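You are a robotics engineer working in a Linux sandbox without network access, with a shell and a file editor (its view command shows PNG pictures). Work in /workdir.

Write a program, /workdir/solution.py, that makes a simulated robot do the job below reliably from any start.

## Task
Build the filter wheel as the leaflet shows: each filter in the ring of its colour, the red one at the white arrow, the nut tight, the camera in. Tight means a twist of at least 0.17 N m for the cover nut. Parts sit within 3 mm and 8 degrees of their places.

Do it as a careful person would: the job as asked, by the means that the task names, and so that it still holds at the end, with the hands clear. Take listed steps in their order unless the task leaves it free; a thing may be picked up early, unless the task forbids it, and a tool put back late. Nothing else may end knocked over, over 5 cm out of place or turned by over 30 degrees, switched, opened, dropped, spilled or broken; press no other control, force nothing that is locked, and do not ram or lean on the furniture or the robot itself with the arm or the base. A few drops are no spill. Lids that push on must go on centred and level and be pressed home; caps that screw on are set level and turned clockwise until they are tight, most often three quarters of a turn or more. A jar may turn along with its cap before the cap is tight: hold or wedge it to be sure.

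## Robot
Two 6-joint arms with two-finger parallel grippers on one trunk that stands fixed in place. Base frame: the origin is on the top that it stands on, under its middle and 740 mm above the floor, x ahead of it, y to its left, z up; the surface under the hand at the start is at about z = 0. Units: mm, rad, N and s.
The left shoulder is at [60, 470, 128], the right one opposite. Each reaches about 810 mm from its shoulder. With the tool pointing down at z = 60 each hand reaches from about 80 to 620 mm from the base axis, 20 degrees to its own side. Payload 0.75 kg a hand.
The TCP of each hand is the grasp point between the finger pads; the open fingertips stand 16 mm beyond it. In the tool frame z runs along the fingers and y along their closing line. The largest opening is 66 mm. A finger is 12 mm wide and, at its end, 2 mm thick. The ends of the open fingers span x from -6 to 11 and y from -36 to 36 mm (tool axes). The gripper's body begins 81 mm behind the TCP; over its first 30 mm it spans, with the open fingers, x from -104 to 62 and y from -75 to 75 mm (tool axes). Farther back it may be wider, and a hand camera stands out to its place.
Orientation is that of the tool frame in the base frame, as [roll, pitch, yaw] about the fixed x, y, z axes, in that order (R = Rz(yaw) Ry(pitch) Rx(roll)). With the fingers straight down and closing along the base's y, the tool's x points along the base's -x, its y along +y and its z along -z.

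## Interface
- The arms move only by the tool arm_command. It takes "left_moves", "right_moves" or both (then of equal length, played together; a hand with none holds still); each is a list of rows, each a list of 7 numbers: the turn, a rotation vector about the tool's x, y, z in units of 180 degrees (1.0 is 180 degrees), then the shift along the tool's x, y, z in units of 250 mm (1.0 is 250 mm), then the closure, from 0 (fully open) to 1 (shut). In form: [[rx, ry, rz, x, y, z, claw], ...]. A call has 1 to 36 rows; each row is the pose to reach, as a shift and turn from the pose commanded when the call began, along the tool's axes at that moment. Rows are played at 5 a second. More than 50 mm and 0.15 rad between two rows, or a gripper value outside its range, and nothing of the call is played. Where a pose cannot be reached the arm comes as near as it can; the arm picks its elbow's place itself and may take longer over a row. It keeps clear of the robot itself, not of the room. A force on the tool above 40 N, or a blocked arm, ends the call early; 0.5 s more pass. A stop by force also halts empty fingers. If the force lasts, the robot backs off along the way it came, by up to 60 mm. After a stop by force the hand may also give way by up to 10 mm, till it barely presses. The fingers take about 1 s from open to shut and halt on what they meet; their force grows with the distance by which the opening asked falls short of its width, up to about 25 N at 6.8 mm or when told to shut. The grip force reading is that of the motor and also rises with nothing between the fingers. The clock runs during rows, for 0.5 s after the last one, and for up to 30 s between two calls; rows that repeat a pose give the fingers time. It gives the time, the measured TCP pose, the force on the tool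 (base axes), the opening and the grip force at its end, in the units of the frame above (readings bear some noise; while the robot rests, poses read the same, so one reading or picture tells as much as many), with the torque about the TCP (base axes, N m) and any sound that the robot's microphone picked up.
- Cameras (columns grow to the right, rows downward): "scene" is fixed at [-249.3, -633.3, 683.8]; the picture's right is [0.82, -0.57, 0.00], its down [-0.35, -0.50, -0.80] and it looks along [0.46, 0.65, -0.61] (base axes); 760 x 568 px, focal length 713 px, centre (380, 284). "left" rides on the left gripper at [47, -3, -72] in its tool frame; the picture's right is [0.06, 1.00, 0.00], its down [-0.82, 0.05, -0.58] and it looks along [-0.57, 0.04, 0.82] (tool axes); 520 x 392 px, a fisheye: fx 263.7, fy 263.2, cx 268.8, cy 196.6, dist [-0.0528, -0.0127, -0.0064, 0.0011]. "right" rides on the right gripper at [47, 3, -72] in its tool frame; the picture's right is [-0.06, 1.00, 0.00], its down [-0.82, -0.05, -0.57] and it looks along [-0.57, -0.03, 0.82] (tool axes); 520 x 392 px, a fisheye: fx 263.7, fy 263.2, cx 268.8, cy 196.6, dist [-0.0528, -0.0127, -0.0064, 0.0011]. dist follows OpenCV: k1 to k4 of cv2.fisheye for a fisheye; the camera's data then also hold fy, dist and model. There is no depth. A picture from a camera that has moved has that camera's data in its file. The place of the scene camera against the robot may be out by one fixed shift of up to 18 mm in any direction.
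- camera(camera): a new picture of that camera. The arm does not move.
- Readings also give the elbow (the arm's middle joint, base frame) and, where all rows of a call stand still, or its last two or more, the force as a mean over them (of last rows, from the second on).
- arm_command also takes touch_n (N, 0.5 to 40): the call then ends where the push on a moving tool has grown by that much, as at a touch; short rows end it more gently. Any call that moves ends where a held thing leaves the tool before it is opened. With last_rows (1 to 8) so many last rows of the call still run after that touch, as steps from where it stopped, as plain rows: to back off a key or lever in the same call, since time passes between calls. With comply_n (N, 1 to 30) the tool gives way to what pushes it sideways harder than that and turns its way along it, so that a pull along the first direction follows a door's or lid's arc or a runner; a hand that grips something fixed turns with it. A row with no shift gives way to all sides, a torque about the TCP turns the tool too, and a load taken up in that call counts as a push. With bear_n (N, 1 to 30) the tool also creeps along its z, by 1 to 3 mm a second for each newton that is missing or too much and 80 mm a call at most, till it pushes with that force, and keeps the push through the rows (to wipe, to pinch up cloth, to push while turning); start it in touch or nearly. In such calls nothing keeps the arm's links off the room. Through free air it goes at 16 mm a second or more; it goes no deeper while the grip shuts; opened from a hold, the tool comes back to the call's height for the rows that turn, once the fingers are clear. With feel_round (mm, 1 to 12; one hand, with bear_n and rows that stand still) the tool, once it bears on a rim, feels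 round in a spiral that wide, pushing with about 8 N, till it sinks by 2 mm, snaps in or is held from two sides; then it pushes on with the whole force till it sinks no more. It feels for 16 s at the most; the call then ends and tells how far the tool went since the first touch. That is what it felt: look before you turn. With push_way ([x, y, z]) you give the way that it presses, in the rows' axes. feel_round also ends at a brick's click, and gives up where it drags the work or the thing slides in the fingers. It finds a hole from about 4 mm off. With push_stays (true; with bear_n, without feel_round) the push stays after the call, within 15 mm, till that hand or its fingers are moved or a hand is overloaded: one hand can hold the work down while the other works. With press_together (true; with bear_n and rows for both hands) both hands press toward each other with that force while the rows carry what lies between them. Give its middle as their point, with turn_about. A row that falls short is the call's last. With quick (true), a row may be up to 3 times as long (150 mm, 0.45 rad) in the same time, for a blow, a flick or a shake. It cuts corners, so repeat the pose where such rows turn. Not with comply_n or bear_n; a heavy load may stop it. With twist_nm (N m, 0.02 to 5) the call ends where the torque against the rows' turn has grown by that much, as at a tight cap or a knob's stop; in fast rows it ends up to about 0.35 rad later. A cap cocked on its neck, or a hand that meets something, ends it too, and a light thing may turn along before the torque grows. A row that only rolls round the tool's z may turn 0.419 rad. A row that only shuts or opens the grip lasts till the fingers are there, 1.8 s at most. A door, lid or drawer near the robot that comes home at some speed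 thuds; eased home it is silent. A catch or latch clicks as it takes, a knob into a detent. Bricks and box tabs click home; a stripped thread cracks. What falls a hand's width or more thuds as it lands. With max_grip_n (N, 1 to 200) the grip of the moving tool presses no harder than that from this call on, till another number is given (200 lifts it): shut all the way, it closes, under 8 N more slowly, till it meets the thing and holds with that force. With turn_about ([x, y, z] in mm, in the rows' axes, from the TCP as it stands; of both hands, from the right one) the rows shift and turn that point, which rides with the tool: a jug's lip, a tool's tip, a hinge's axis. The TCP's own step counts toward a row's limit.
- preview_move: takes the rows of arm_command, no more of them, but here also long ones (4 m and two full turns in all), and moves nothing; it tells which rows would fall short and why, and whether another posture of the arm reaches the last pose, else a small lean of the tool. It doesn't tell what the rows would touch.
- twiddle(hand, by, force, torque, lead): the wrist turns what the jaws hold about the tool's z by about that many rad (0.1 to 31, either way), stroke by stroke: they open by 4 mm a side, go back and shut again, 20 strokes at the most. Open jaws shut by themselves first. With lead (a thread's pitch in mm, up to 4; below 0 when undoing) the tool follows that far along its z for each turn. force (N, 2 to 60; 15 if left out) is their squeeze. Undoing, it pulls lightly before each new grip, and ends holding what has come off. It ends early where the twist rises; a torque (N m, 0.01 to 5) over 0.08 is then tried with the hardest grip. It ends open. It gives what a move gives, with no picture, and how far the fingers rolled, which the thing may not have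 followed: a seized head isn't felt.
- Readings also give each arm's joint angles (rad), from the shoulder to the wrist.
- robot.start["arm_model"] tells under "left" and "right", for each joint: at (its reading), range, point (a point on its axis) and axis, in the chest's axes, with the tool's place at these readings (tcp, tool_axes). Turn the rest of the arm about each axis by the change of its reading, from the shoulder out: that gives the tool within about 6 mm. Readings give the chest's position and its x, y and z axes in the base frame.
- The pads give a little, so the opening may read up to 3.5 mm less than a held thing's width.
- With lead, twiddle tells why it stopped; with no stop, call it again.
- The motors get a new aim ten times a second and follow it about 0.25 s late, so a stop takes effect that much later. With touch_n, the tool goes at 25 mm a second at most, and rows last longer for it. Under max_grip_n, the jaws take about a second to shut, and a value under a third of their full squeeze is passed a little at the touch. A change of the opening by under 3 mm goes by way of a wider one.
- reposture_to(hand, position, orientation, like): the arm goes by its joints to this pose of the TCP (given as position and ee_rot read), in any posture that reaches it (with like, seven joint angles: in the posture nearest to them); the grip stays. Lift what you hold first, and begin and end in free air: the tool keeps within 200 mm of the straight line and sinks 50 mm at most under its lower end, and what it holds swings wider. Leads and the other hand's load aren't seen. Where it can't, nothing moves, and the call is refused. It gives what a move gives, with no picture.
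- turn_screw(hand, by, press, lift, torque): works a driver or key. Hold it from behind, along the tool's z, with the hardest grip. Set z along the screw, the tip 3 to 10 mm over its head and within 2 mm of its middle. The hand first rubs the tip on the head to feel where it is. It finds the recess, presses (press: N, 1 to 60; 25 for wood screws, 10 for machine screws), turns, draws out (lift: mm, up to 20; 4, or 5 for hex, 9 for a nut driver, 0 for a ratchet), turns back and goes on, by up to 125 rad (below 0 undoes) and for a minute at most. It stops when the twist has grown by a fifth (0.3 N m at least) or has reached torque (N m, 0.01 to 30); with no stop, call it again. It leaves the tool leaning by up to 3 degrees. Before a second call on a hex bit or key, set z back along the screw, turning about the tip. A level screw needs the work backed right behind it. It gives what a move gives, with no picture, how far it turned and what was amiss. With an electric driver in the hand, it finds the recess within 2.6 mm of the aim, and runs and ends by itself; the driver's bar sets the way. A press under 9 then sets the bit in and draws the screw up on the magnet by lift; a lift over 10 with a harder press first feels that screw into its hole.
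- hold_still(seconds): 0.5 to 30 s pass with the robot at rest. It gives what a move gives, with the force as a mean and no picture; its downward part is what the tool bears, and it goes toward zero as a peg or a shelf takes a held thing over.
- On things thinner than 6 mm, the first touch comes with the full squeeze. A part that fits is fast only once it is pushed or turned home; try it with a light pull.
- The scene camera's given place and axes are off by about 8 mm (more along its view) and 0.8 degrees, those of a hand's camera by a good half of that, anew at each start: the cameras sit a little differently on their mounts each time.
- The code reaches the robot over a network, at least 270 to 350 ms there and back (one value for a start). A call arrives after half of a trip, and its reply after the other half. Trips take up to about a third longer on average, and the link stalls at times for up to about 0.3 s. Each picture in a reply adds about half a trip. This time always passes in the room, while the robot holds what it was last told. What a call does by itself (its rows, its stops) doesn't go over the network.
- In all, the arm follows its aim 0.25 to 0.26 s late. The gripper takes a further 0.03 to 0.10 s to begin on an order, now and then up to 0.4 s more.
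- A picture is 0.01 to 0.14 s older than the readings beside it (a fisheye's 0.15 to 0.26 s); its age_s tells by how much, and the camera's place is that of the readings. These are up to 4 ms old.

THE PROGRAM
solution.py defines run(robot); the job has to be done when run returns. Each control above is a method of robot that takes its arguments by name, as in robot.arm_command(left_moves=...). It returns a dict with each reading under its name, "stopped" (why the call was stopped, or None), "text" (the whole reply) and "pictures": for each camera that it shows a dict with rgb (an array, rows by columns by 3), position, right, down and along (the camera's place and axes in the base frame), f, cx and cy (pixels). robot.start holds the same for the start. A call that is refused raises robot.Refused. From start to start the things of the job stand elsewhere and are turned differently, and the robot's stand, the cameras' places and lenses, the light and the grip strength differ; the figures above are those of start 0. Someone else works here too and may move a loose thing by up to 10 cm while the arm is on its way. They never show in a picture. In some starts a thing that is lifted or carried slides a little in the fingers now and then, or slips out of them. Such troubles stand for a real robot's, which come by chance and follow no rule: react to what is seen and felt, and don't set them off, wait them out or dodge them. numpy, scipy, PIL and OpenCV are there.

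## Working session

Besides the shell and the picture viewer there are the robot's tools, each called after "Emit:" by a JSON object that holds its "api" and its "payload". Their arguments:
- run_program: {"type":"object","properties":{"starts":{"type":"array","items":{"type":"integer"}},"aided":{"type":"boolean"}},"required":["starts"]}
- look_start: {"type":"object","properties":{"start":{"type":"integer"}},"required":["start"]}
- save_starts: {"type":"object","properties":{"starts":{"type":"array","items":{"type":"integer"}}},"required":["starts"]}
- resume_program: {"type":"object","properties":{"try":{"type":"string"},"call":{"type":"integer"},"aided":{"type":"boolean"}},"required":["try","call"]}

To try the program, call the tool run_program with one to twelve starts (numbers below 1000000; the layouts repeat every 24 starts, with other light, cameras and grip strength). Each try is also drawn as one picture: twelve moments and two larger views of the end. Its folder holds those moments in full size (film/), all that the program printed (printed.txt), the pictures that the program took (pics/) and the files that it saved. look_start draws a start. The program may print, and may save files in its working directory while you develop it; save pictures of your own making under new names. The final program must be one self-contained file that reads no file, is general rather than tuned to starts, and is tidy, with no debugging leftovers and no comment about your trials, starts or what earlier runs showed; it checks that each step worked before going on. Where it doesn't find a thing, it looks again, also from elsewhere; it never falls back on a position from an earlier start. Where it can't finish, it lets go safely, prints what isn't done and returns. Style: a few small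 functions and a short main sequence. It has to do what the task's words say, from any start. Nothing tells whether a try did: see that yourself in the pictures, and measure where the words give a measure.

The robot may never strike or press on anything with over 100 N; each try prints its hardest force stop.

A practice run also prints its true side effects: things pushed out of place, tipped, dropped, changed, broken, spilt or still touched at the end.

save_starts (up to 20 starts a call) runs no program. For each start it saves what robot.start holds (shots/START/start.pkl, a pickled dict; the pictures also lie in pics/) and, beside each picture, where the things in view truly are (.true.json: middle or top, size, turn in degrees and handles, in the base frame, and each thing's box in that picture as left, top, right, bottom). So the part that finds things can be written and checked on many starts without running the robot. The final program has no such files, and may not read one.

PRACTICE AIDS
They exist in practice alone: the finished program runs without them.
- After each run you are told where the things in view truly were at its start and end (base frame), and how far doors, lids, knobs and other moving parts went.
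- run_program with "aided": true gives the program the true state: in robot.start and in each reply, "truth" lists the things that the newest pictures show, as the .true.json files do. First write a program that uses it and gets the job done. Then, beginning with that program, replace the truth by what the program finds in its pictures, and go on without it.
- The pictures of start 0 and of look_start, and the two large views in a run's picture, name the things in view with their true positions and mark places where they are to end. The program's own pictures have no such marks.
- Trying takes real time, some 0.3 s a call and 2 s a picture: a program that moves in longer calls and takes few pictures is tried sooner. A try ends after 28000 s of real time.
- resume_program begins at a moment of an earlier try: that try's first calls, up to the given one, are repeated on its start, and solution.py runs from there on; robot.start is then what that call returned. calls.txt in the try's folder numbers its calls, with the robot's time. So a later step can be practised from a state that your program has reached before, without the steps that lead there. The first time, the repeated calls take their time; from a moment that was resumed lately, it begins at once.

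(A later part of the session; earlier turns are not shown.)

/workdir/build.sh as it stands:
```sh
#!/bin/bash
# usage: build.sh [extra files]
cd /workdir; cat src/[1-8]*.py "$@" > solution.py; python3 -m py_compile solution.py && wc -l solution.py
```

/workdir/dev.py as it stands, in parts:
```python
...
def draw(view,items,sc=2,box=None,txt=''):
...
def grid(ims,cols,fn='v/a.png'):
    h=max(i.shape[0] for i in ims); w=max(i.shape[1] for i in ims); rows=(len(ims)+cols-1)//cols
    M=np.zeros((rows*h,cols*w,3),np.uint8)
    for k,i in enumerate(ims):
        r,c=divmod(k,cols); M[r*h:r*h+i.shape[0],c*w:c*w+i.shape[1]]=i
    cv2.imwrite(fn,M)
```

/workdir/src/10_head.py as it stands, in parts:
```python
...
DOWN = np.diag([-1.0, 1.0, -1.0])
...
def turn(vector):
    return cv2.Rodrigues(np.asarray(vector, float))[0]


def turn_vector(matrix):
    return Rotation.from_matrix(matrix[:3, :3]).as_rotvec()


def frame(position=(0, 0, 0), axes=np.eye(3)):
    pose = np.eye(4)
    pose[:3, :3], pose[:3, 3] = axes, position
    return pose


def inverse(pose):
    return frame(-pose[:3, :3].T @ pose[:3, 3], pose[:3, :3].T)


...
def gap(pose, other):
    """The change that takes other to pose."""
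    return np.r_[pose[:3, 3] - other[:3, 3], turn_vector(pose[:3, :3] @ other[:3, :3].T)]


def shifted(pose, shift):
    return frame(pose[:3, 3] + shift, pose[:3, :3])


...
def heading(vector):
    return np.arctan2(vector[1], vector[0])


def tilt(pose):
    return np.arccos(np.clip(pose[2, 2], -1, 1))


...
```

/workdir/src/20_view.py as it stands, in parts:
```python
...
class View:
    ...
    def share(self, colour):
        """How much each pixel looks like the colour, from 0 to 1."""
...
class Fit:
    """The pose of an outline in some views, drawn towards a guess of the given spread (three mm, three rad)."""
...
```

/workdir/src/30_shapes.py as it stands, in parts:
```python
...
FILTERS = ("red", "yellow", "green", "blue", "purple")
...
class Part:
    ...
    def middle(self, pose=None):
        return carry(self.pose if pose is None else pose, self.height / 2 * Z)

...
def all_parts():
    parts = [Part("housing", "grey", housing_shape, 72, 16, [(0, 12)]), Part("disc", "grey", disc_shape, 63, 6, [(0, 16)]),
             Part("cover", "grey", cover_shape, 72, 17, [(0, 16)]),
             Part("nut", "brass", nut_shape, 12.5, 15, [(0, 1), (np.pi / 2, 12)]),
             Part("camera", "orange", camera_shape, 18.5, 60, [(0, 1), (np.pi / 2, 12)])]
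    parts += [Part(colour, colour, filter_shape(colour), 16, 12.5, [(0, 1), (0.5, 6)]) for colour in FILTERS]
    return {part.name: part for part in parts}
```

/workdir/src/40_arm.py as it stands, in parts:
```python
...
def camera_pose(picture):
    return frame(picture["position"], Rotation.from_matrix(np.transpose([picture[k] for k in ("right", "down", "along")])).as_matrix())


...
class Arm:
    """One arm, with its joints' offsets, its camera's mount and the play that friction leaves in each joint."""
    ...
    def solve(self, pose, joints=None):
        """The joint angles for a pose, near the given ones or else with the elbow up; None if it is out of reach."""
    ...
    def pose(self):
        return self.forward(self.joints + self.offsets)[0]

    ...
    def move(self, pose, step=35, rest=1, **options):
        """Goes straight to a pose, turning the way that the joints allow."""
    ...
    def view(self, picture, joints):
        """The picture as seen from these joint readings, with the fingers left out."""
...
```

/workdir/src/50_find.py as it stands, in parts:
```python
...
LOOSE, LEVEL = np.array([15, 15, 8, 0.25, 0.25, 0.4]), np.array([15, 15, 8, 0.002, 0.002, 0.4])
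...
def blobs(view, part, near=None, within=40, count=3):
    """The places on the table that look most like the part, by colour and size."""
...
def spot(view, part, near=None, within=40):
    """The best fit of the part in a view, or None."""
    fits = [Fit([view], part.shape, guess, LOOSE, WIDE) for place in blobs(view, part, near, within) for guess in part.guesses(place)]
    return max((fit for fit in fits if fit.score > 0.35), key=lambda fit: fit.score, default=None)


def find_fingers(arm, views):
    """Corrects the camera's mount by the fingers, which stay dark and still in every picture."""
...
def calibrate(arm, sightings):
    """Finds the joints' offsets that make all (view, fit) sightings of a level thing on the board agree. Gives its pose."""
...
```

Emit:
{"api": "run_program", "payload": {"starts": [5,7], "aided": true}}

```text
start 5: the program ran to its end; ended at 173 s after 88 calls; force stops 0; side effects: none; picture: runs/008_start5/film.png
truly, at the start (base frame, mm): filter disc middle [285.0, 227.0, 20.0], turned -40.0 degrees; red filter middle [184.0, 425.0, 13.0], turned -147.0 degrees; yellow filter middle [154.0, 251.0, 11.0], turned -90.0 degrees; green filter middle [331.0, 359.0, 15.0], turned -93.0 degrees; blue filter middle [253.0, 338.0, 15.0], turned -90.0 degrees; purple filter middle [329.0, 431.0, 11.0], turned 85.0 degrees; wheel cover middle [234.0, -123.0, 25.0], turned 85.0 degrees; planet camera middle [275.0, -357.0, 21.0], turned 13.0 degrees; cover nut middle [115.0, -316.0, 8.0], turned 138.0 degrees; wheel housing middle [264.0, 60.0, 39.0], turned -90.0 degrees; filter wheel board middle [265.0, 60.0, 5.0], turned -90.0 degrees; filter wheel leaflet middle [509.0, 115.0, 133.0], turned -91.0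 degrees; yellow plug middle [377.0, -366.0, 7.0], turned -90.0 degrees; yellow lead middle [263.0, -398.0, 3.0]
truly, at the end (base frame, mm): filter disc middle [285.0, 227.0, 20.0], turned -40.0 degrees; red filter middle [184.0, 425.0, 13.0], turned -147.0 degrees; yellow filter middle [154.0, 251.0, 11.0], turned -90.0 degrees; green filter middle [331.0, 359.0, 15.0], turned -93.0 degrees; blue filter middle [253.0, 338.0, 15.0], turned -90.0 degrees; purple filter middle [329.0, 431.0, 11.0], turned 85.0 degrees; wheel cover middle [234.0, -123.0, 25.0], turned 85.0 degrees; planet camera middle [275.0, -357.0, 21.0], turned 13.0 degrees; cover nut middle [115.0, -316.0, 8.0], turned 138.0 degrees; yellow lead middle [263.0, -398.0, 3.0]; yellow plug middle [377.0, -430.0, 7.0], turned -90.0 degrees; yellow plug middle [377.0, -366.0, 7.0], turned -90.0 degrees; red lead middle [263.0, -523.0, 3.0]; red plug middle [376.0, -491.0, 7.0], turned -90.0 degrees; red plug middle [376.0, -555.0, 7.0], turned -90.0 degrees; green plug middle [378.0, -616.0, 7.0], turned -90.0 degrees
left [ 2.1 -0.7 -0.2]; left [-0.9  0.8  2.3]; left [ 0.3 -0.2 -4.1]; left [ 0.3 -0.5  0.8]; left [-0.8 -0.   0.5]; left [ 1.8 -0.5  1.3]; left [-2.2 -1.3 -3.1]; left [1.2 2.3 0.1]; 
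[[-0.4 -1.   0.6  0.1 -0.3  1.3 -0.1 -0.4 -0.1 -0.1 -0.7  0.1  1.4 -0.5]
 [ 0.8 -1.8  0.6  0.6 -0.6 -0.3  1.  -0.2 -0.  -0.  -1.3  0.3 -1.   0.1]
 [ 1.4  0.2  0.3 -0.7  1.  -0.4 -0.6 -0.6  0.1  0.3  1.8 -1.2 -0.2 -0.6]]
[-0.6  0.2 -0.5] [ 3.1 -4.8 -0.2][-0.8  0.3 -0.5] [ 2.3 -4.2 -0.4][-0.9  0.4 -0.4] [ 1.9 -4.9 -1.1]
right [1.1 1.5 0.8]; skip right 1.3 None
right [ 0.8 -2.9  0.4]; right [-0.1  0.9 -6.4]; right [-0.1 -2.3 -0.2]; skip right -1.3 None
right [0.9 1.6 6. ]; right [-0.6  0.2 -6.1]; 
[[ 0.1  0.7  0.2 -0.7 -0.3 -0.2  1.6 -0.7 -0.9 -0.8  1.5  0.  -1.   0.8]
 [ 0.3 -0.1  0.3 -0.4  0.8 -0.6  0.8 -0.3 -0.  -0.2 -1.   3.1 -2.7  1.2]
 [-0.1  0.2  2.4 -1.8  5.5 -1.4  1.  -0.1  0.4 -2.6 -3.1  3.2 -2.6  4.2]]
[0.9 1.2 4.3] [-2.5 -5.6 -2.2][1.1 1.3 4.3] [-1.9 -5.6 -1. ][1.2 1.4 4.4] [-2.4 -5.6 -1. ]

start 7: the program ran to its end; ended at 175 s after 87 calls; force stops 0; side effects: none; picture: runs/008_start7/film.png
truly, at the start (base frame, mm): filter disc middle [285.0, 127.0, 20.0], turned -40.0 degrees; red filter middle [140.0, 365.0, 6.0], turned 89.0 degrees; yellow filter middle [91.0, 165.0, 6.0], turned -31.0 degrees; green filter middle [370.0, 249.0, 13.0], turned -20.0 degrees; blue filter middle [256.0, 257.0, 15.0], turned -73.0 degrees; purple filter middle [314.0, 369.0, 6.0], turned 162.0 degrees; wheel cover middle [123.0, -235.0, 21.0], turned 8.0 degrees; planet camera middle [416.0, -423.0, 19.0], turned 43.0 degrees; cover nut middle [205.0, -414.0, 13.0], turned 1.0 degrees; filter wheel leaflet middle [504.0, -33.0, 133.0], turned -95.0 degrees; wheel housing middle [265.0, -40.0, 39.0], turned -90.0 degrees; filter wheel board middle [265.0, -40.0, 5.0], turned -90.0 degrees; yellow plug middle [377.0, -466.0, 7.0], turned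 -92.0 degrees
truly, at the end (base frame, mm): filter disc middle [285.0, 127.0, 20.0], turned -40.0 degrees; red filter middle [140.0, 365.0, 6.0], turned 89.0 degrees; yellow filter middle [91.0, 165.0, 6.0], turned -31.0 degrees; green filter middle [370.0, 249.0, 13.0], turned -20.0 degrees; blue filter middle [256.0, 257.0, 15.0], turned -73.0 degrees; purple filter middle [314.0, 369.0, 6.0], turned 162.0 degrees; wheel cover middle [123.0, -235.0, 21.0], turned 8.0 degrees; planet camera middle [416.0, -423.0, 19.0], turned 43.0 degrees; cover nut middle [205.0, -414.0, 13.0], turned 1.0 degrees; yellow lead middle [263.0, -498.0, 3.0]; yellow plug middle [377.0, -466.0, 7.0], turned -92.0 degrees; yellow plug middle [377.0, -530.0, 7.0], turned -90.0 degrees; red plug middle [376.0, -591.0, 7.0], turned -90.0 degrees; red lead middle [263.0, -623.0, 3.0]; red plug middle [376.0, -655.0, 7.0], turned -90.0 degrees; green plug middle [378.0, -716.0, 7.0], turned -90.0 degrees
left [-0.4  1.3 -1.1]; skip left 1.3 None
left [ 1.6 -1.7  1.4]; left [ 0.7  0.8 -4.4]; left [-0.2  0.3  1.5]; skip left -1.3 None
left [ 1.5 -0.6  3.4]; left [-2.3  0.6 -5.8]; 
[[ 0.1  0.3  0.7 -0.7  0.6  1.4 -0.5 -0.7 -0.5  0.8 -1.7 -0.   0.1  0.9]
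 [ 0.3 -0.8  1.7 -0.7 -1.1  0.1  0.5 -0.4  0.4 -0.4  0.8 -0.4 -0.4  0. ]
 [ 0.2  0.5  0.8  1.1  2.7 -0.3 -0.7 -3.  -0.7  0.2  4.4 -0.1 -2.6  0.6]]
[ 1.  -0.1  1.1] [-0.9 -0.1 -1.9][ 1.2 -0.4  1.5] [-1.   1.  -2.4][ 1.3 -0.5  2. ] [-0.6  1.3 -1.3]
right [ 0.2 -2.1 -2.3]; right [ 0.  -0.6  1.4]; right [ 0.4 -0.9 -3.8]; right [-0.8  2.5  0.5]; right [ 1.  -0.6  1.6]; right [-0.6  0.3  2.2]; right [ 1.3  0.1 -3.6]; right [-1.7  0.1 -0.4]; 
[[-0.3  1.2  0.5  0.2 -2.   0.5  0.9  0.3  0.4  0.7 -1.  -1.3  1.   0.1]
 [ 0.6  0.3 -1.1  0.3  0.2  0.   0.8 -1.   0.2  0.5 -1.6  1.  -0.4  0.8]
 [ 1.9 -1.   0.5  0.   0.2  1.   1.2 -1.7 -1.5 -0.4 -0.8  0.5 -1.2  3. ]]
[0.2 0.9 3.3] [-1.4 -2.5 -0.5][0.3 1.2 3.5] [-0.6 -1.6 -1. ][0.4 1.3 3.7] [-0.8 -1.5 -0.5]
```

```bash
cd /workdir && cat >> dev.py <<'E'
class Rb: pass
def truth(s):
    T={}
    for c in ['scene','left','right']:
        for t in json.load(open(f'/workdir/shots/{s%24}/pics/000_{c}.true.json'))['things']: T.setdefault(t['name'],t)
    N={'housing':'wheel housing','disc':'filter disc','cover':'wheel cover','nut':'cover nut','camera':'planet camera',**{c:c+' filter' for c in FILTERS},'leaflet':'filter wheel leaflet'}
    return {k:T.get(n) for k,n in N.items()}
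E
cat > h6.py <<'E'
from dev import *
s=int(sys.argv[1]); st,LOG=pickle.load(open(glob.glob(f'runs/008_start{s}/log.pkl')[0],'rb'))
rb=Rb(); rb.start=st; P=all_parts(); T=truth(s); ims=[]; ims2=[]
for side in('left','right'):
    A=Arm(rb,side); L=[l for l in LOG if l[0]==side]
    find_fingers(A,[A.view(l[2],l[3]) for l in L if l[1]=='survey'])
    S=[]
    for l in L:
        if l[1]!='cal': continue
        v=A.view(l[2],l[3]); t=time.time(); f=spot(v,P['housing']); 
        print(side,f and (round(f.score,2),f.pose[:3,3],np.degrees(turn_vector(f.pose))),round(time.time()-t,1))
        ims.append(draw(v,[(housing_shape,f.pose)] if f else [],sc=0.75))
        if f: S.append((v,f))
    t=time.time();H=calibrate(A,S); print(time.time()-t,H[:3,3],np.degrees(turn_vector(H)),A.offsets*1e3)
    for v,f in S:
        v=A.view(v.picture,v.joints); f=Fit([v],housing_shape,H,LOOSE); e=gap(f.pose,H); print('   ',round(f.score,2),e[:3],np.degrees(e[3:]))
    for l in L:
        if l[1]!='survey': continue
        v=A.view(l[2],l[3]); it=[]
        for n,p in P.items():
            f=spot(v,p)
            if f: it.append((p.shape,f.pose)); print('  ',n,round(f.score,2),(p.middle(f.pose)-T[n]['centre']).round(),round(np.degrees(tilt(f.pose))),T[n]['tilt'],end=';')
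        print(); ims2.append(draw(v,it,sc=1))
grid(ims,4); grid(ims2,3,'v/b.png')
E
time python3 h6.py 5
```

```text
left (np.float64(0.91), array([270.85,  66.34,   3.43]), array([ 2.2 , -0.54, -1.63])) 1.2
left (np.float64(0.87), array([270.49,  66.09,   6.28]), array([ 1.94, -0.71, -0.98])) 0.9
left (np.float64(0.47), array([267.41,  69.54,   3.13]), array([-5.09, -0.2 ,  3.36])) 0.9
left (np.float64(0.73), array([ 245.12, -117.93,   -0.83]), array([ 1.22, -1.11, 30.04])) 0.9
left None 0.9
left (np.float64(0.55), array([267.26,  66.09,  -2.58]), array([ 3.09,  2.21, -0.06])) 0.8
left (np.float64(0.53), array([ 24.22, -13.01,   3.72]), array([10.48, -1.91, 26.61])) 0.9
left (np.float64(0.83), array([271.06,  65.7 ,   4.54]), array([ 1.76, -0.85, -1.24])) 0.9
1.2557008266448975 [233.94  52.31   9.04] [  3.24  -0.09 -19.29] [  93.09    0.46  -16.42  -27.13   30.18 -217.89]
    0.91 [ 0.02  0.72 -2.56] [ 0.93 -2.41 -0.58]
    0.88 [-0.81 -0.54  2.76] [-0.56  1.79  0.92]
    0.87 [-0.09 -3.4  -1.09] [-5.58 -2.24  0.36]
    0.22 [5.3  0.7  5.55] [ 8.65 -3.01 -4.1 ]
    0.69 [-0.25 -1.79  0.25] [-1.81 -0.21  0.23]
    0.67 [ 2.84  2.18 -7.44] [5.4  0.09 1.82]
    0.3 [ 4.89 -0.38 -1.17] [ 6.79 -2.75 -2.64]
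   housing 0.83 [-54.   9. -30.] 4 0;   cover 0.38 [-25. 189. -15.] 9 0;   nut 0.68 [ 51. 598.  11.] 78 0;   red 0.39 [ 239. -445.   -2.] 37 39;   yellow 0.61 [13. 35. -0.] 28 23;   green 0.56 [ 47. -22.  -2.] 17 0;   blue 0.61 [39.  1. -1.] 6 0;   purple 0.5 [ 71. -26.  -0.] 10 24;
   cover 0.41 [-157.  714.  -13.] 13 0;   nut 0.6 [ 19. 601.  12.] 76 0;   red 0.6 [29. 16.  1.] 32 39;   yellow 0.71 [-22.  34.   1.] 23 23;   green 0.57 [  3. -27.  -2.] 15 0;   blue 0.55 [-1. -0. -1.] 20 0;
   housing 0.83 [-98.  27. -27.] 2 0;   cover 0.44 [-70. 203. -15.] 7 0;   nut 0.71 [328. 523.   5.] 9 0;   red 0.63 [22. 40.  0.] 35 39;   green 0.54 [-3. -7. -3.] 16 0;   blue 0.5 [-9. 19. -3.] 14 0;   purple 0.68 [ 19. -11.   3.] 17 24;
   housing 0.69 [-65.  -1. -25.] 7 0;   cover 0.58 [-35. 177. -11.] 13 0;   nut 0.66 [ 41. 586.   8.] 111 0;   red 0.58 [55. 10. -0.] 30 39;   yellow 0.66 [ 1. 19.  2.] 22 23;   blue 0.43 [ 25. -15.  -2.] 8 0;
   housing 0.92 [-113.   24.  -35.] 4 0;   cover 0.7 [-156.   57.  -19.] 6 0;   nut 0.57 [310. 501.   9.] 7 0;   red 0.62 [ 4. 29. -0.] 33 39;   yellow 0.59 [-46.  50.   4.] 21 23;   green 0.7 [-23. -15.  -1.] 6 0;   blue 0.61 [-26.  10.  -0.] 1 0;   purple 0.7 [ -1. -18.   3.] 16 24;
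right (np.float64(0.93), array([268.42,  52.96,   2.58]), array([-2.42,  0.19,  0.55])) 1.2
right (np.float64(0.71), array([268.88,  52.95,   4.83]), array([-0.49, -2.03, -0.94])) 1.0
right (np.float64(0.89), array([267.52,  55.13,   3.04]), array([-1.97, -0.05,  0.36])) 1.2
right (np.float64(0.89), array([268.67,  53.62,   1.98]), array([-2.14, -0.15,  0.7 ])) 1.2
right (np.float64(0.57), array([268.53,  53.95,   3.65]), array([ 8.79,  0.21, -1.93])) 1.1
right (np.float64(0.9), array([267.97,  54.78,   3.89]), array([-2.27, -0.07,  0.21])) 1.1
0.7042200565338135 [272.99  59.28   8.21] [ 0.02 -0.04 -0.16] [-12.31  -9.01   2.42  15.99 -20.93  -7.67]
    0.93 [-0.09 -0.06  0.33] [-0.47  0.27  0.37]
    0.81 [-0.52 -0.78  0.34] [ 0.66 -1.31 -0.61]
    0.89 [0.07 0.12 0.3 ] [-0.09 -0.07 -0.  ]
    0.88 [ 0.09 -0.42  0.14] [-0.17 -0.02  0.41]
    0.84 [-0.08 -0.37  0.51] [-0.31 -0.37 -0.33]
    0.9 [-0.01  0.32  0.36] [-0.35  0.03  0.08]
   housing 0.49 [ 11.   6. -27.] 1 0;   cover 0.89 [15. -1. -8.] 1 0;   nut 0.76 [432. -92.  10.] 89 0;   camera 0.78 [ 2. -3. -1.] 96 79;   red 0.45 [ 346. -262.   -5.] 29 39;   yellow 0.44 [ 403. -662.    3.] 25 23;   green 0.65 [  11. -112.   -1.] 32 0;
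   housing 0.42 [-332. -657.  -27.] 21 0;   cover 0.43 [-305. -475.  -14.] 22 0;   nut 0.7 [427. -76.   7.] 86 0;   camera 0.84 [4. 1. 3.] 82 79;   red 0.47 [ 124. -970.   -6.] 49 39;   yellow 0.48 [ 399. -647.    2.] 39 23;
   housing 0.59 [ -12. -178.  -24.] 18 0;   cover 0.9 [16.  1. -7.] 1 0;   nut 0.75 [ 416. -207.    9.] 95 0;   camera 0.89 [ 5. -7.  1.] 93 79;   red 0.5 [ 149. -972.   -7.] 52 39;   yellow 0.37 [ 387. -641.    2.] 24 23;   green 0.42 [  33. -964.  -10.] 41 0;
   housing 0.49 [ -14. -184.  -25.] 19 0;   cover 0.87 [ 15.  -1. -10.] 1 0;   nut 0.47 [112. -53.   7.] 104 0;   red 0.42 [ 329. -268.   -1.] 34 39;
   housing 0.62 [ 10.   6. -23.] 0 0;   cover 0.8 [17.  2. -7.] 1 0;   nut 0.75 [ 264. -115.    7.] 87 0;   camera 0.75 [ 5. -7.  1.] 95 79;   red 0.35 [ 195. -911.   -3.] 39 39;   yellow 0.46 [ 408. -614.    0.] 18 23;   green 0.46 [  21. -967.  -10.] 54 0;   blue 0.5 [ -23. -263.   -5.] 20 0;
real	1m26.605s
user	1m26.450s
sys	0m0.408s
```

View /workdir/v/a.png

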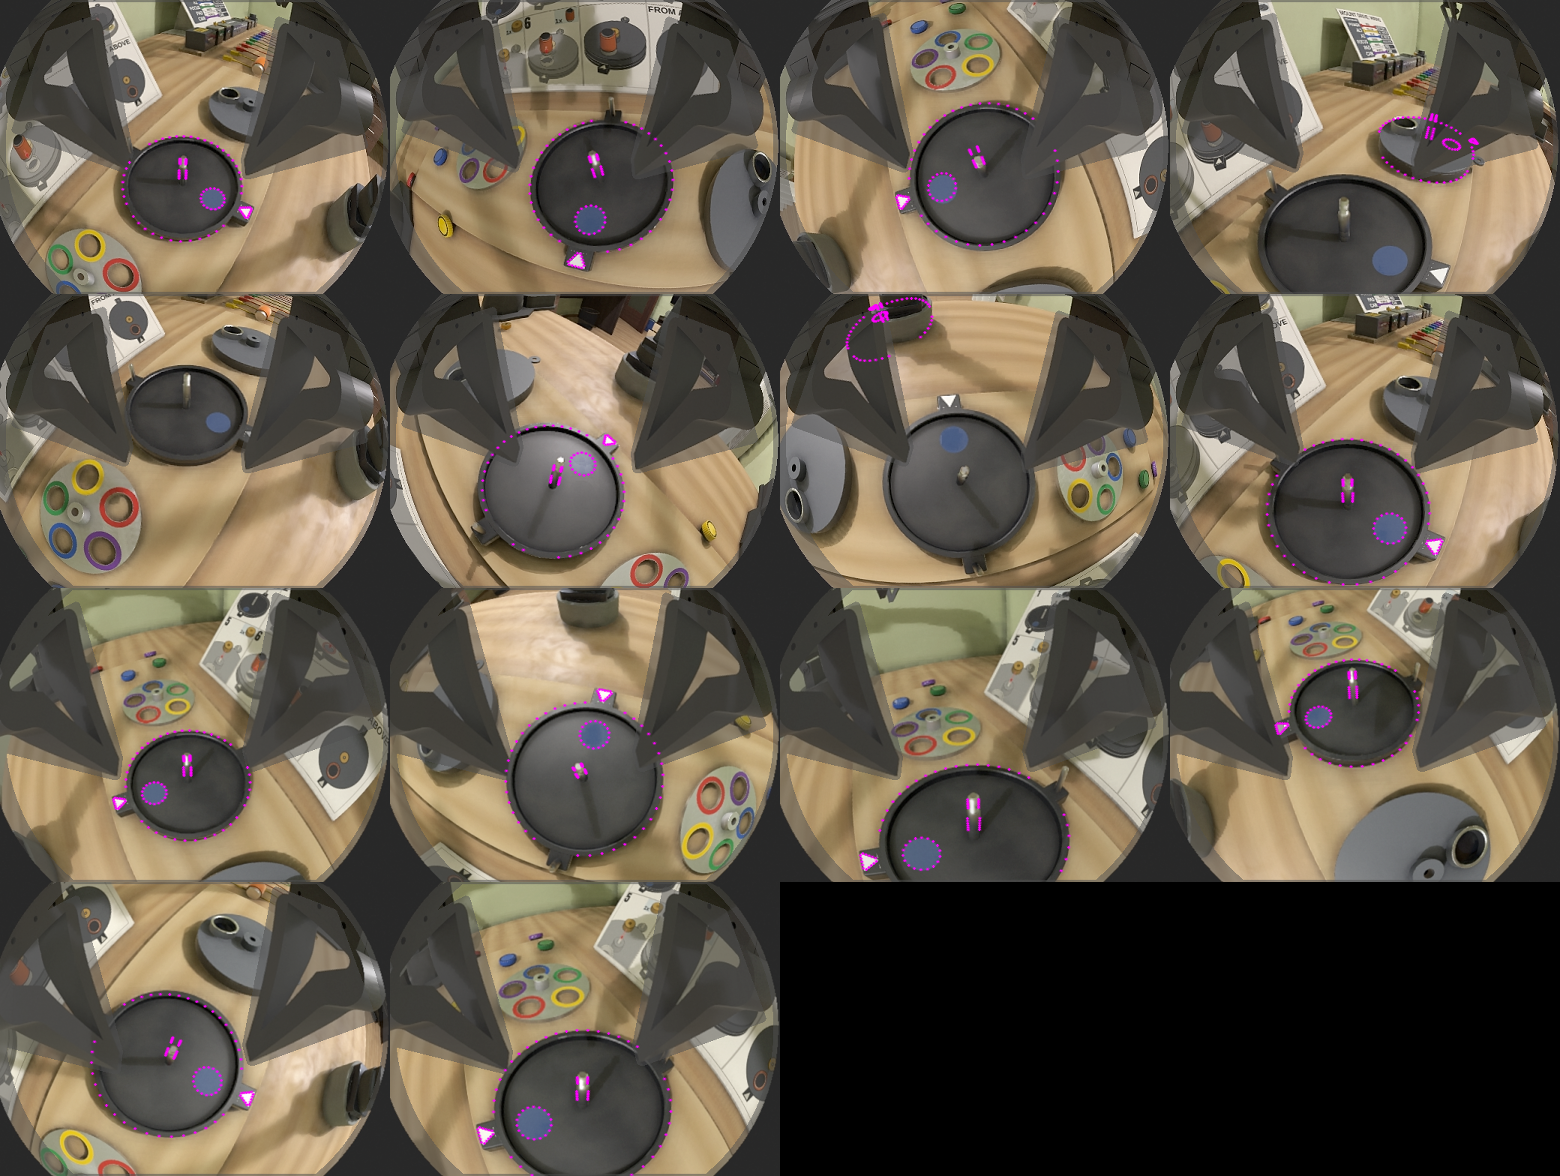

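View /workdir/v/b.png

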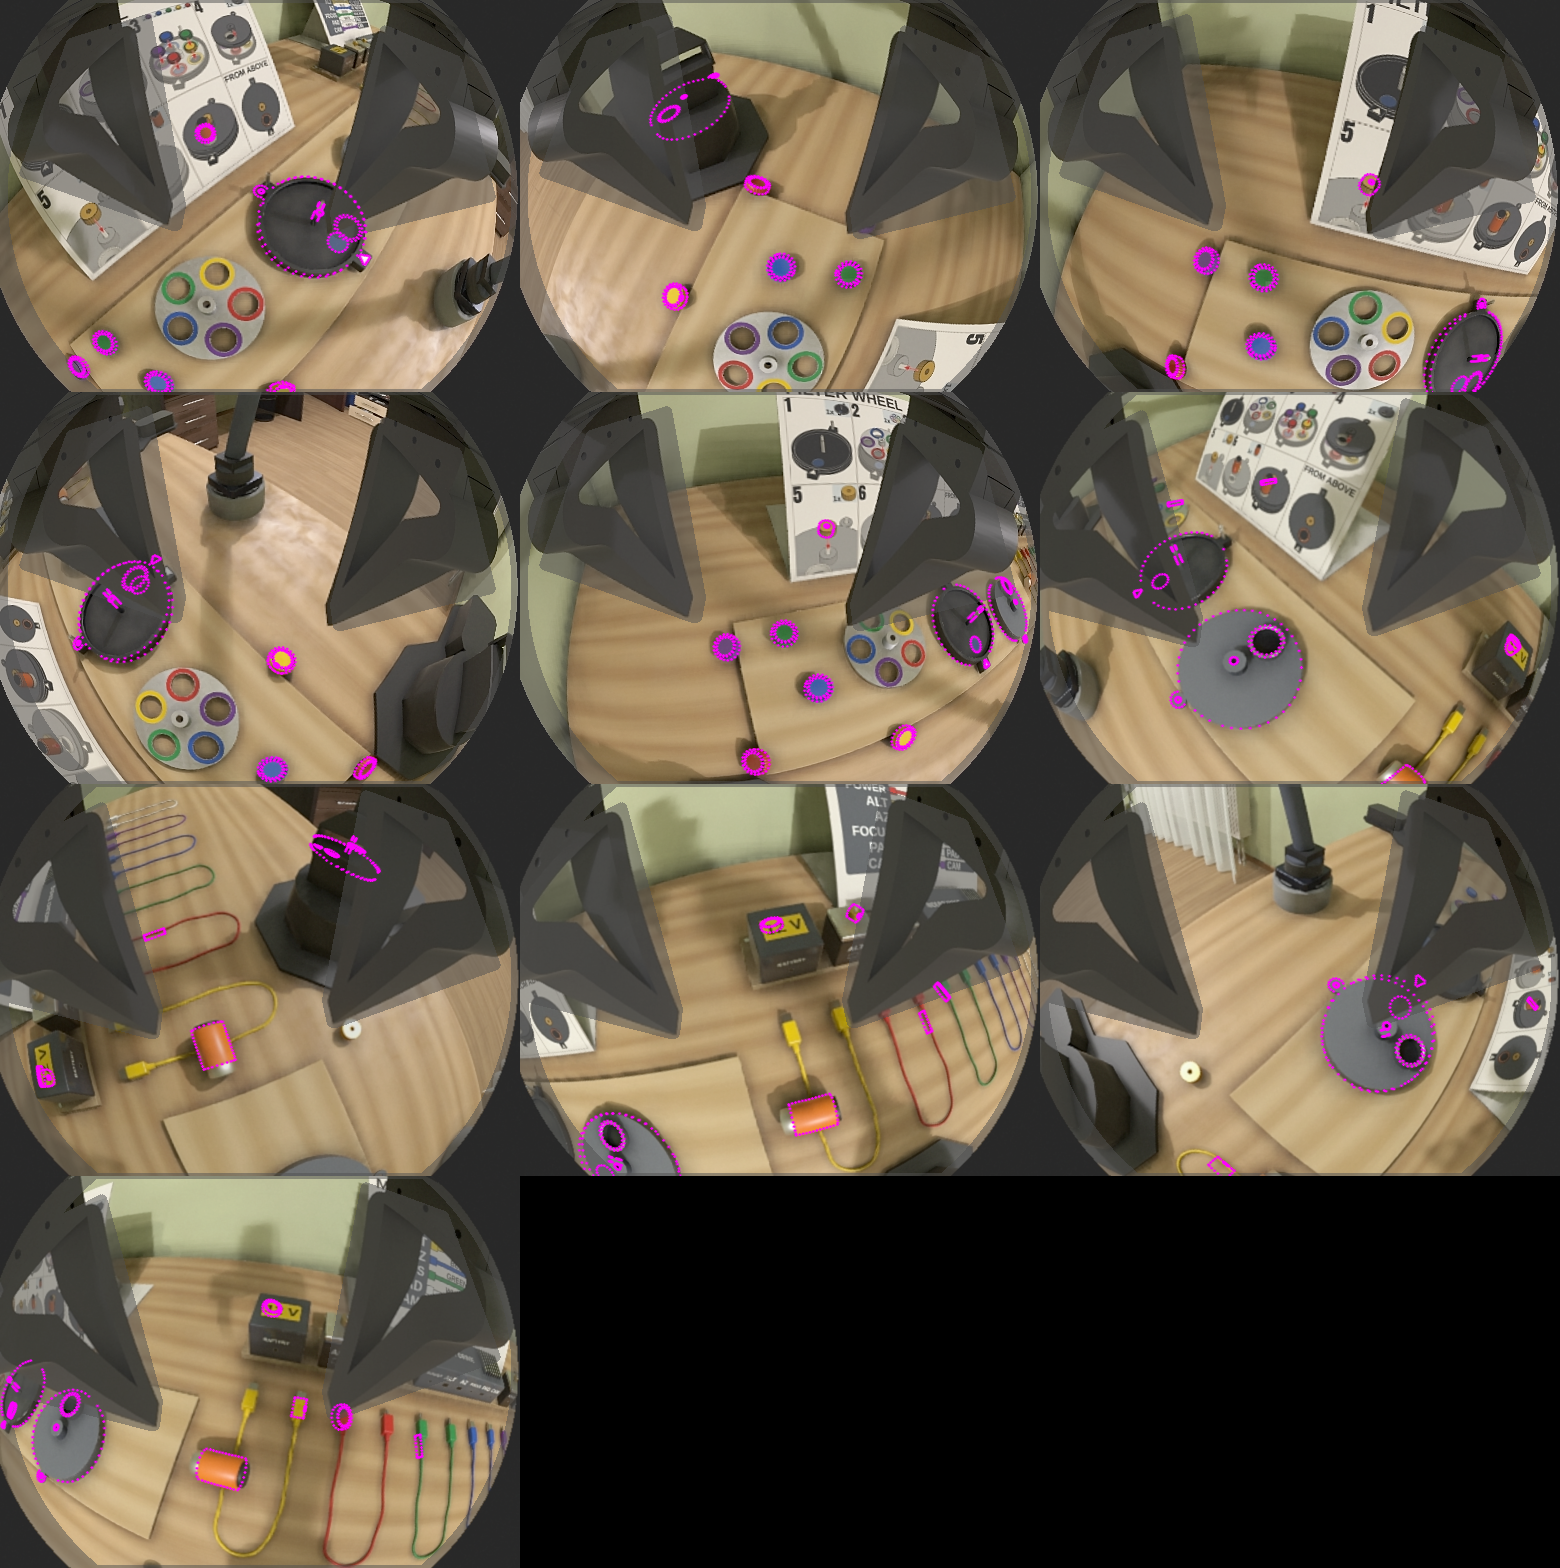

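```bash
cd /workdir && cat > h7.py <<'E'
from dev import *
s=5; st,LOG=pickle.load(open(glob.glob(f'runs/008_start{s}/log.pkl')[0],'rb'))
rb=Rb(); rb.start=st; P=all_parts(); T=truth(s); ims=[]
A=Arm(rb,'left'); L=[l for l in LOG if l[0]=='left']
find_fingers(A,[A.view(l[2],l[3]) for l in L if l[1]=='survey'])
for i in (0,7,8,9,10,11):
    v=A.view(L[i][2],L[i][3]); g=v.share('grey')
    print([b.round() for b in blobs(v,P['housing'])],[b.round() for b in blobs(v,P['disc'])])
    ims.append(np.hstack([np.dstack([g*255]*3)[::-1,::-1],np.clip(128+v.tone[::-1,::-1]*[200,200,60],0,255)]).astype(np.uint8))
grid([cv2.resize(i,None,fx=.75,fy=.75) for i in ims],2)
E
python3 h7.py
```

```text
[array([270.,  69.,  16.]), array([496., 275.,  16.]), array([619., 306.,  16.])] [array([262.,  55.,   9.]), array([478., 289.,   9.]), array([613., 298.,   9.])]
[array([270.,  69.,  16.]), array([486., 295.,  16.]), array([465.,  -3.,  16.])] [array([253.,  64.,   9.]), array([478., 298.,   9.]), array([460., -53.,   9.])]
[array([259.,  79.,  16.]), array([496.,  90.,  16.]), array([ 259., -126.,   16.])] [array([271.,  64.,   9.]), array([ 262., -125.,    9.]), array([478.,  91.,   9.])]
[array([ 218., -126.,   16.]), array([280.,  79.,  16.]), array([455., -34.,  16.])] [array([ 244., -125.,    9.]), array([280.,  55.,   9.]), array([451., -44.,   9.])]
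[array([270.,  69.,  16.]), array([ 352., -239.,   16.]), array([ 218., -126.,   16.])] [array([271.,  55.,   9.]), array([ 208., -125.,    9.]), array([ 352., -242.,    9.])]
[array([ 259., -137.,   16.]), array([270.,  79.,  16.]), array([ 13., -13.,  16.])] [array([ 262., -134.,    9.]), array([271.,  55.,   9.]), array([280., 253.,   9.])]
```

View /workdir/v/a.png

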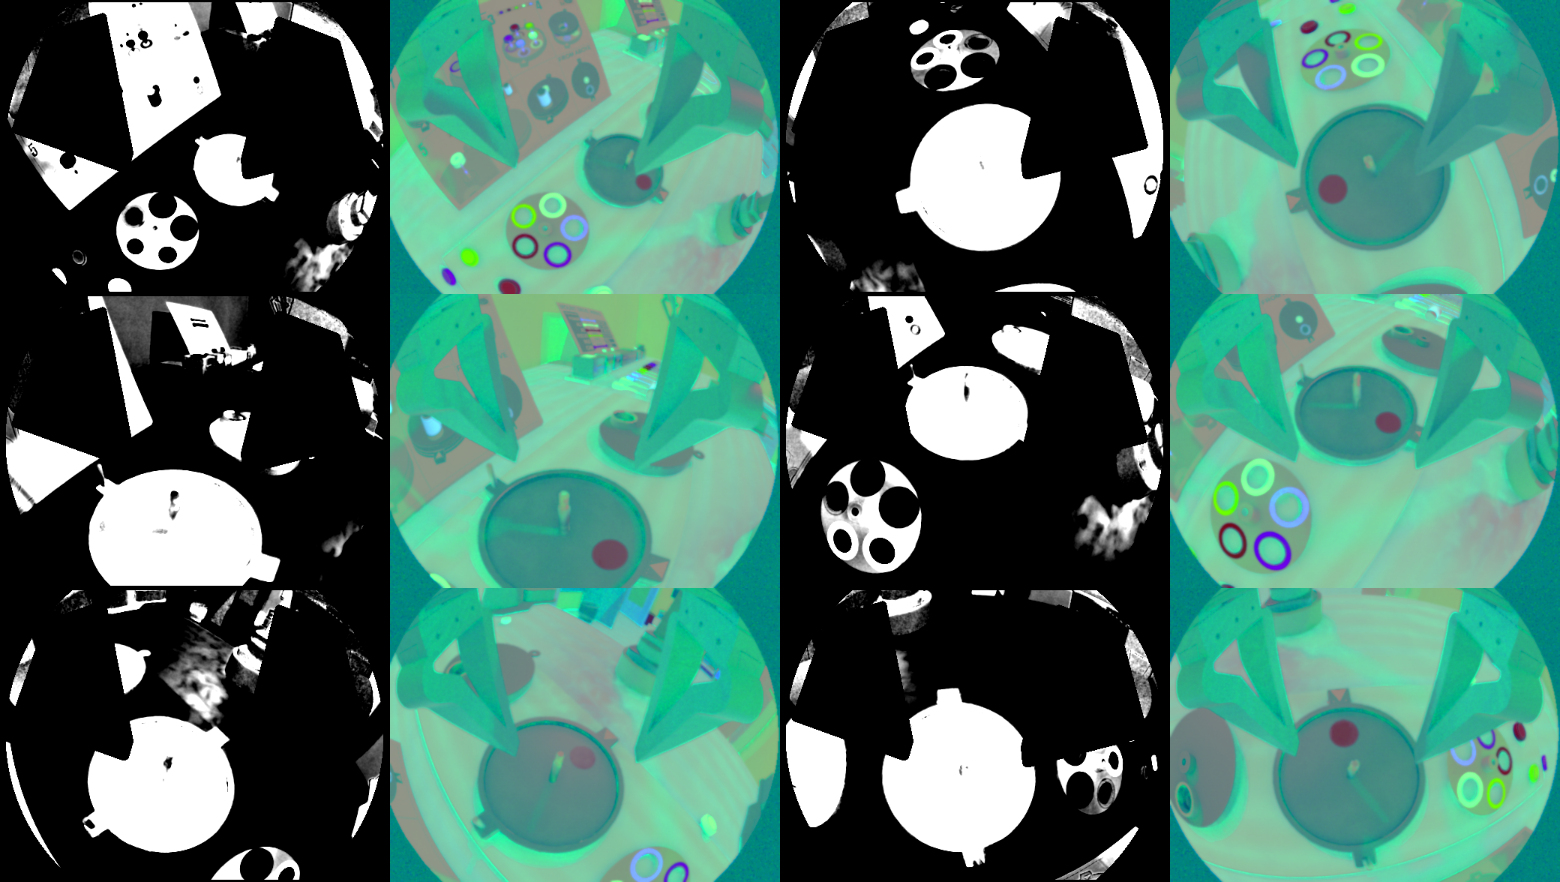

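```bash
cd /workdir && cat > e6.py <<'E'


import pickle, json
def gaze(arm, place, roll, lean, side, offset):
    az = heading(place - arm.pivots[1])
    axes = turn(Z * az) @ turn([side, -lean, 0]) @ turn(Z * roll) @ DOWN
    return frame(place - axes @ offset, axes)

def polar(arm, az, roll):
    az *= arm.sign
    return frame(arm.pivots[1] * [1, 1, 0] + 310 * turn(Z * az)[:, 0] + 230 * Z, turn(Z * (az + roll * arm.sign)) @ turn(Y * 0.25) @ DOWN)

def run(robot):
    import os
    s = int(os.getcwd().split('start')[-1]) if 'start' in os.getcwd() else None
    L, R = Arm(robot, "left"), Arm(robot, "right")
    T = {t['name']: np.array(t['centre']) for t in robot.start['truth']}
    LOG = []
    def shot(A, tag):
        r = robot.camera(camera=A.side); p = r['pictures'][A.side]
        A.joints = A.solve(camera_pose(p) @ inverse(A.told_mount), A.joints)
        for t in r['truth']: T[t['name']] = np.array(t['centre'])
        LOG.append((A.side, tag, p, A.joints, A.opening, r['truth']))
    R.move(polar(R, 0.1, -1.57))
    for A in (L, R):
        for az, roll in [(0.2, -1.57), (-0.25, -1.57), (-0.7, -1.57), (-1.15, -1.57), (-1.6, -1.57), (-1.4, 1.57), (-0.95, 1.57), (-0.5, 1.57), (-0.05, 1.57)]:
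            A.move(polar(A, az, roll), step=45); shot(A, 'survey')
        c = T['wheel housing'] * [1, 1, 0] + 9 * Z
        for roll, lean, side, d in [(0, 0.3, 0, 190), (1, 0.5, -0.2, 130), (2, 0.2, 0.2, 120), (0, 0.1, 0, 115), (-2, 0.2, -0.2, 120), (-1, 0.5, 0.2, 130), (0, 0.3, 0, 120)]:
            A.move(gaze(A, c, roll * A.sign, lean, side * A.sign, np.array([0, 0, d])), step=45); shot(A, 'cal')
        for n in (['filter disc'] + [c + ' filter' for c in FILTERS] if A is L else ['wheel cover', 'cover nut', 'planet camera']):
            if n not in T: print('missing', n); continue
            c = T[n]; r = np.linalg.norm((c - A.pivots[1])[:2]); lean = 0.35 if c[0] > 390 else -0.2 if r < 200 else 0
            big = 25 * (n in ('filter disc', 'wheel cover', 'planet camera'))
            for roll, off in [(0, (-30, 0, 105 + big)), (1.2 * A.sign * (1 if c[0] < 390 else -1), (3, 0, 75 + big))]:
                try: A.move(gaze(A, c, roll, lean, 0, np.array(off)), step=45); shot(A, n)
                except (Trouble, robot.Refused) as e: print(n, e)
        A.move(shifted(A.pose, 60 * Z)); A.move(polar(A, 0.1, 0), step=45)
    pickle.dump((robot.start, LOG), open('log.pkl', 'wb'))
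E
./build.sh e6.py
```

```text
576 solution.py
```

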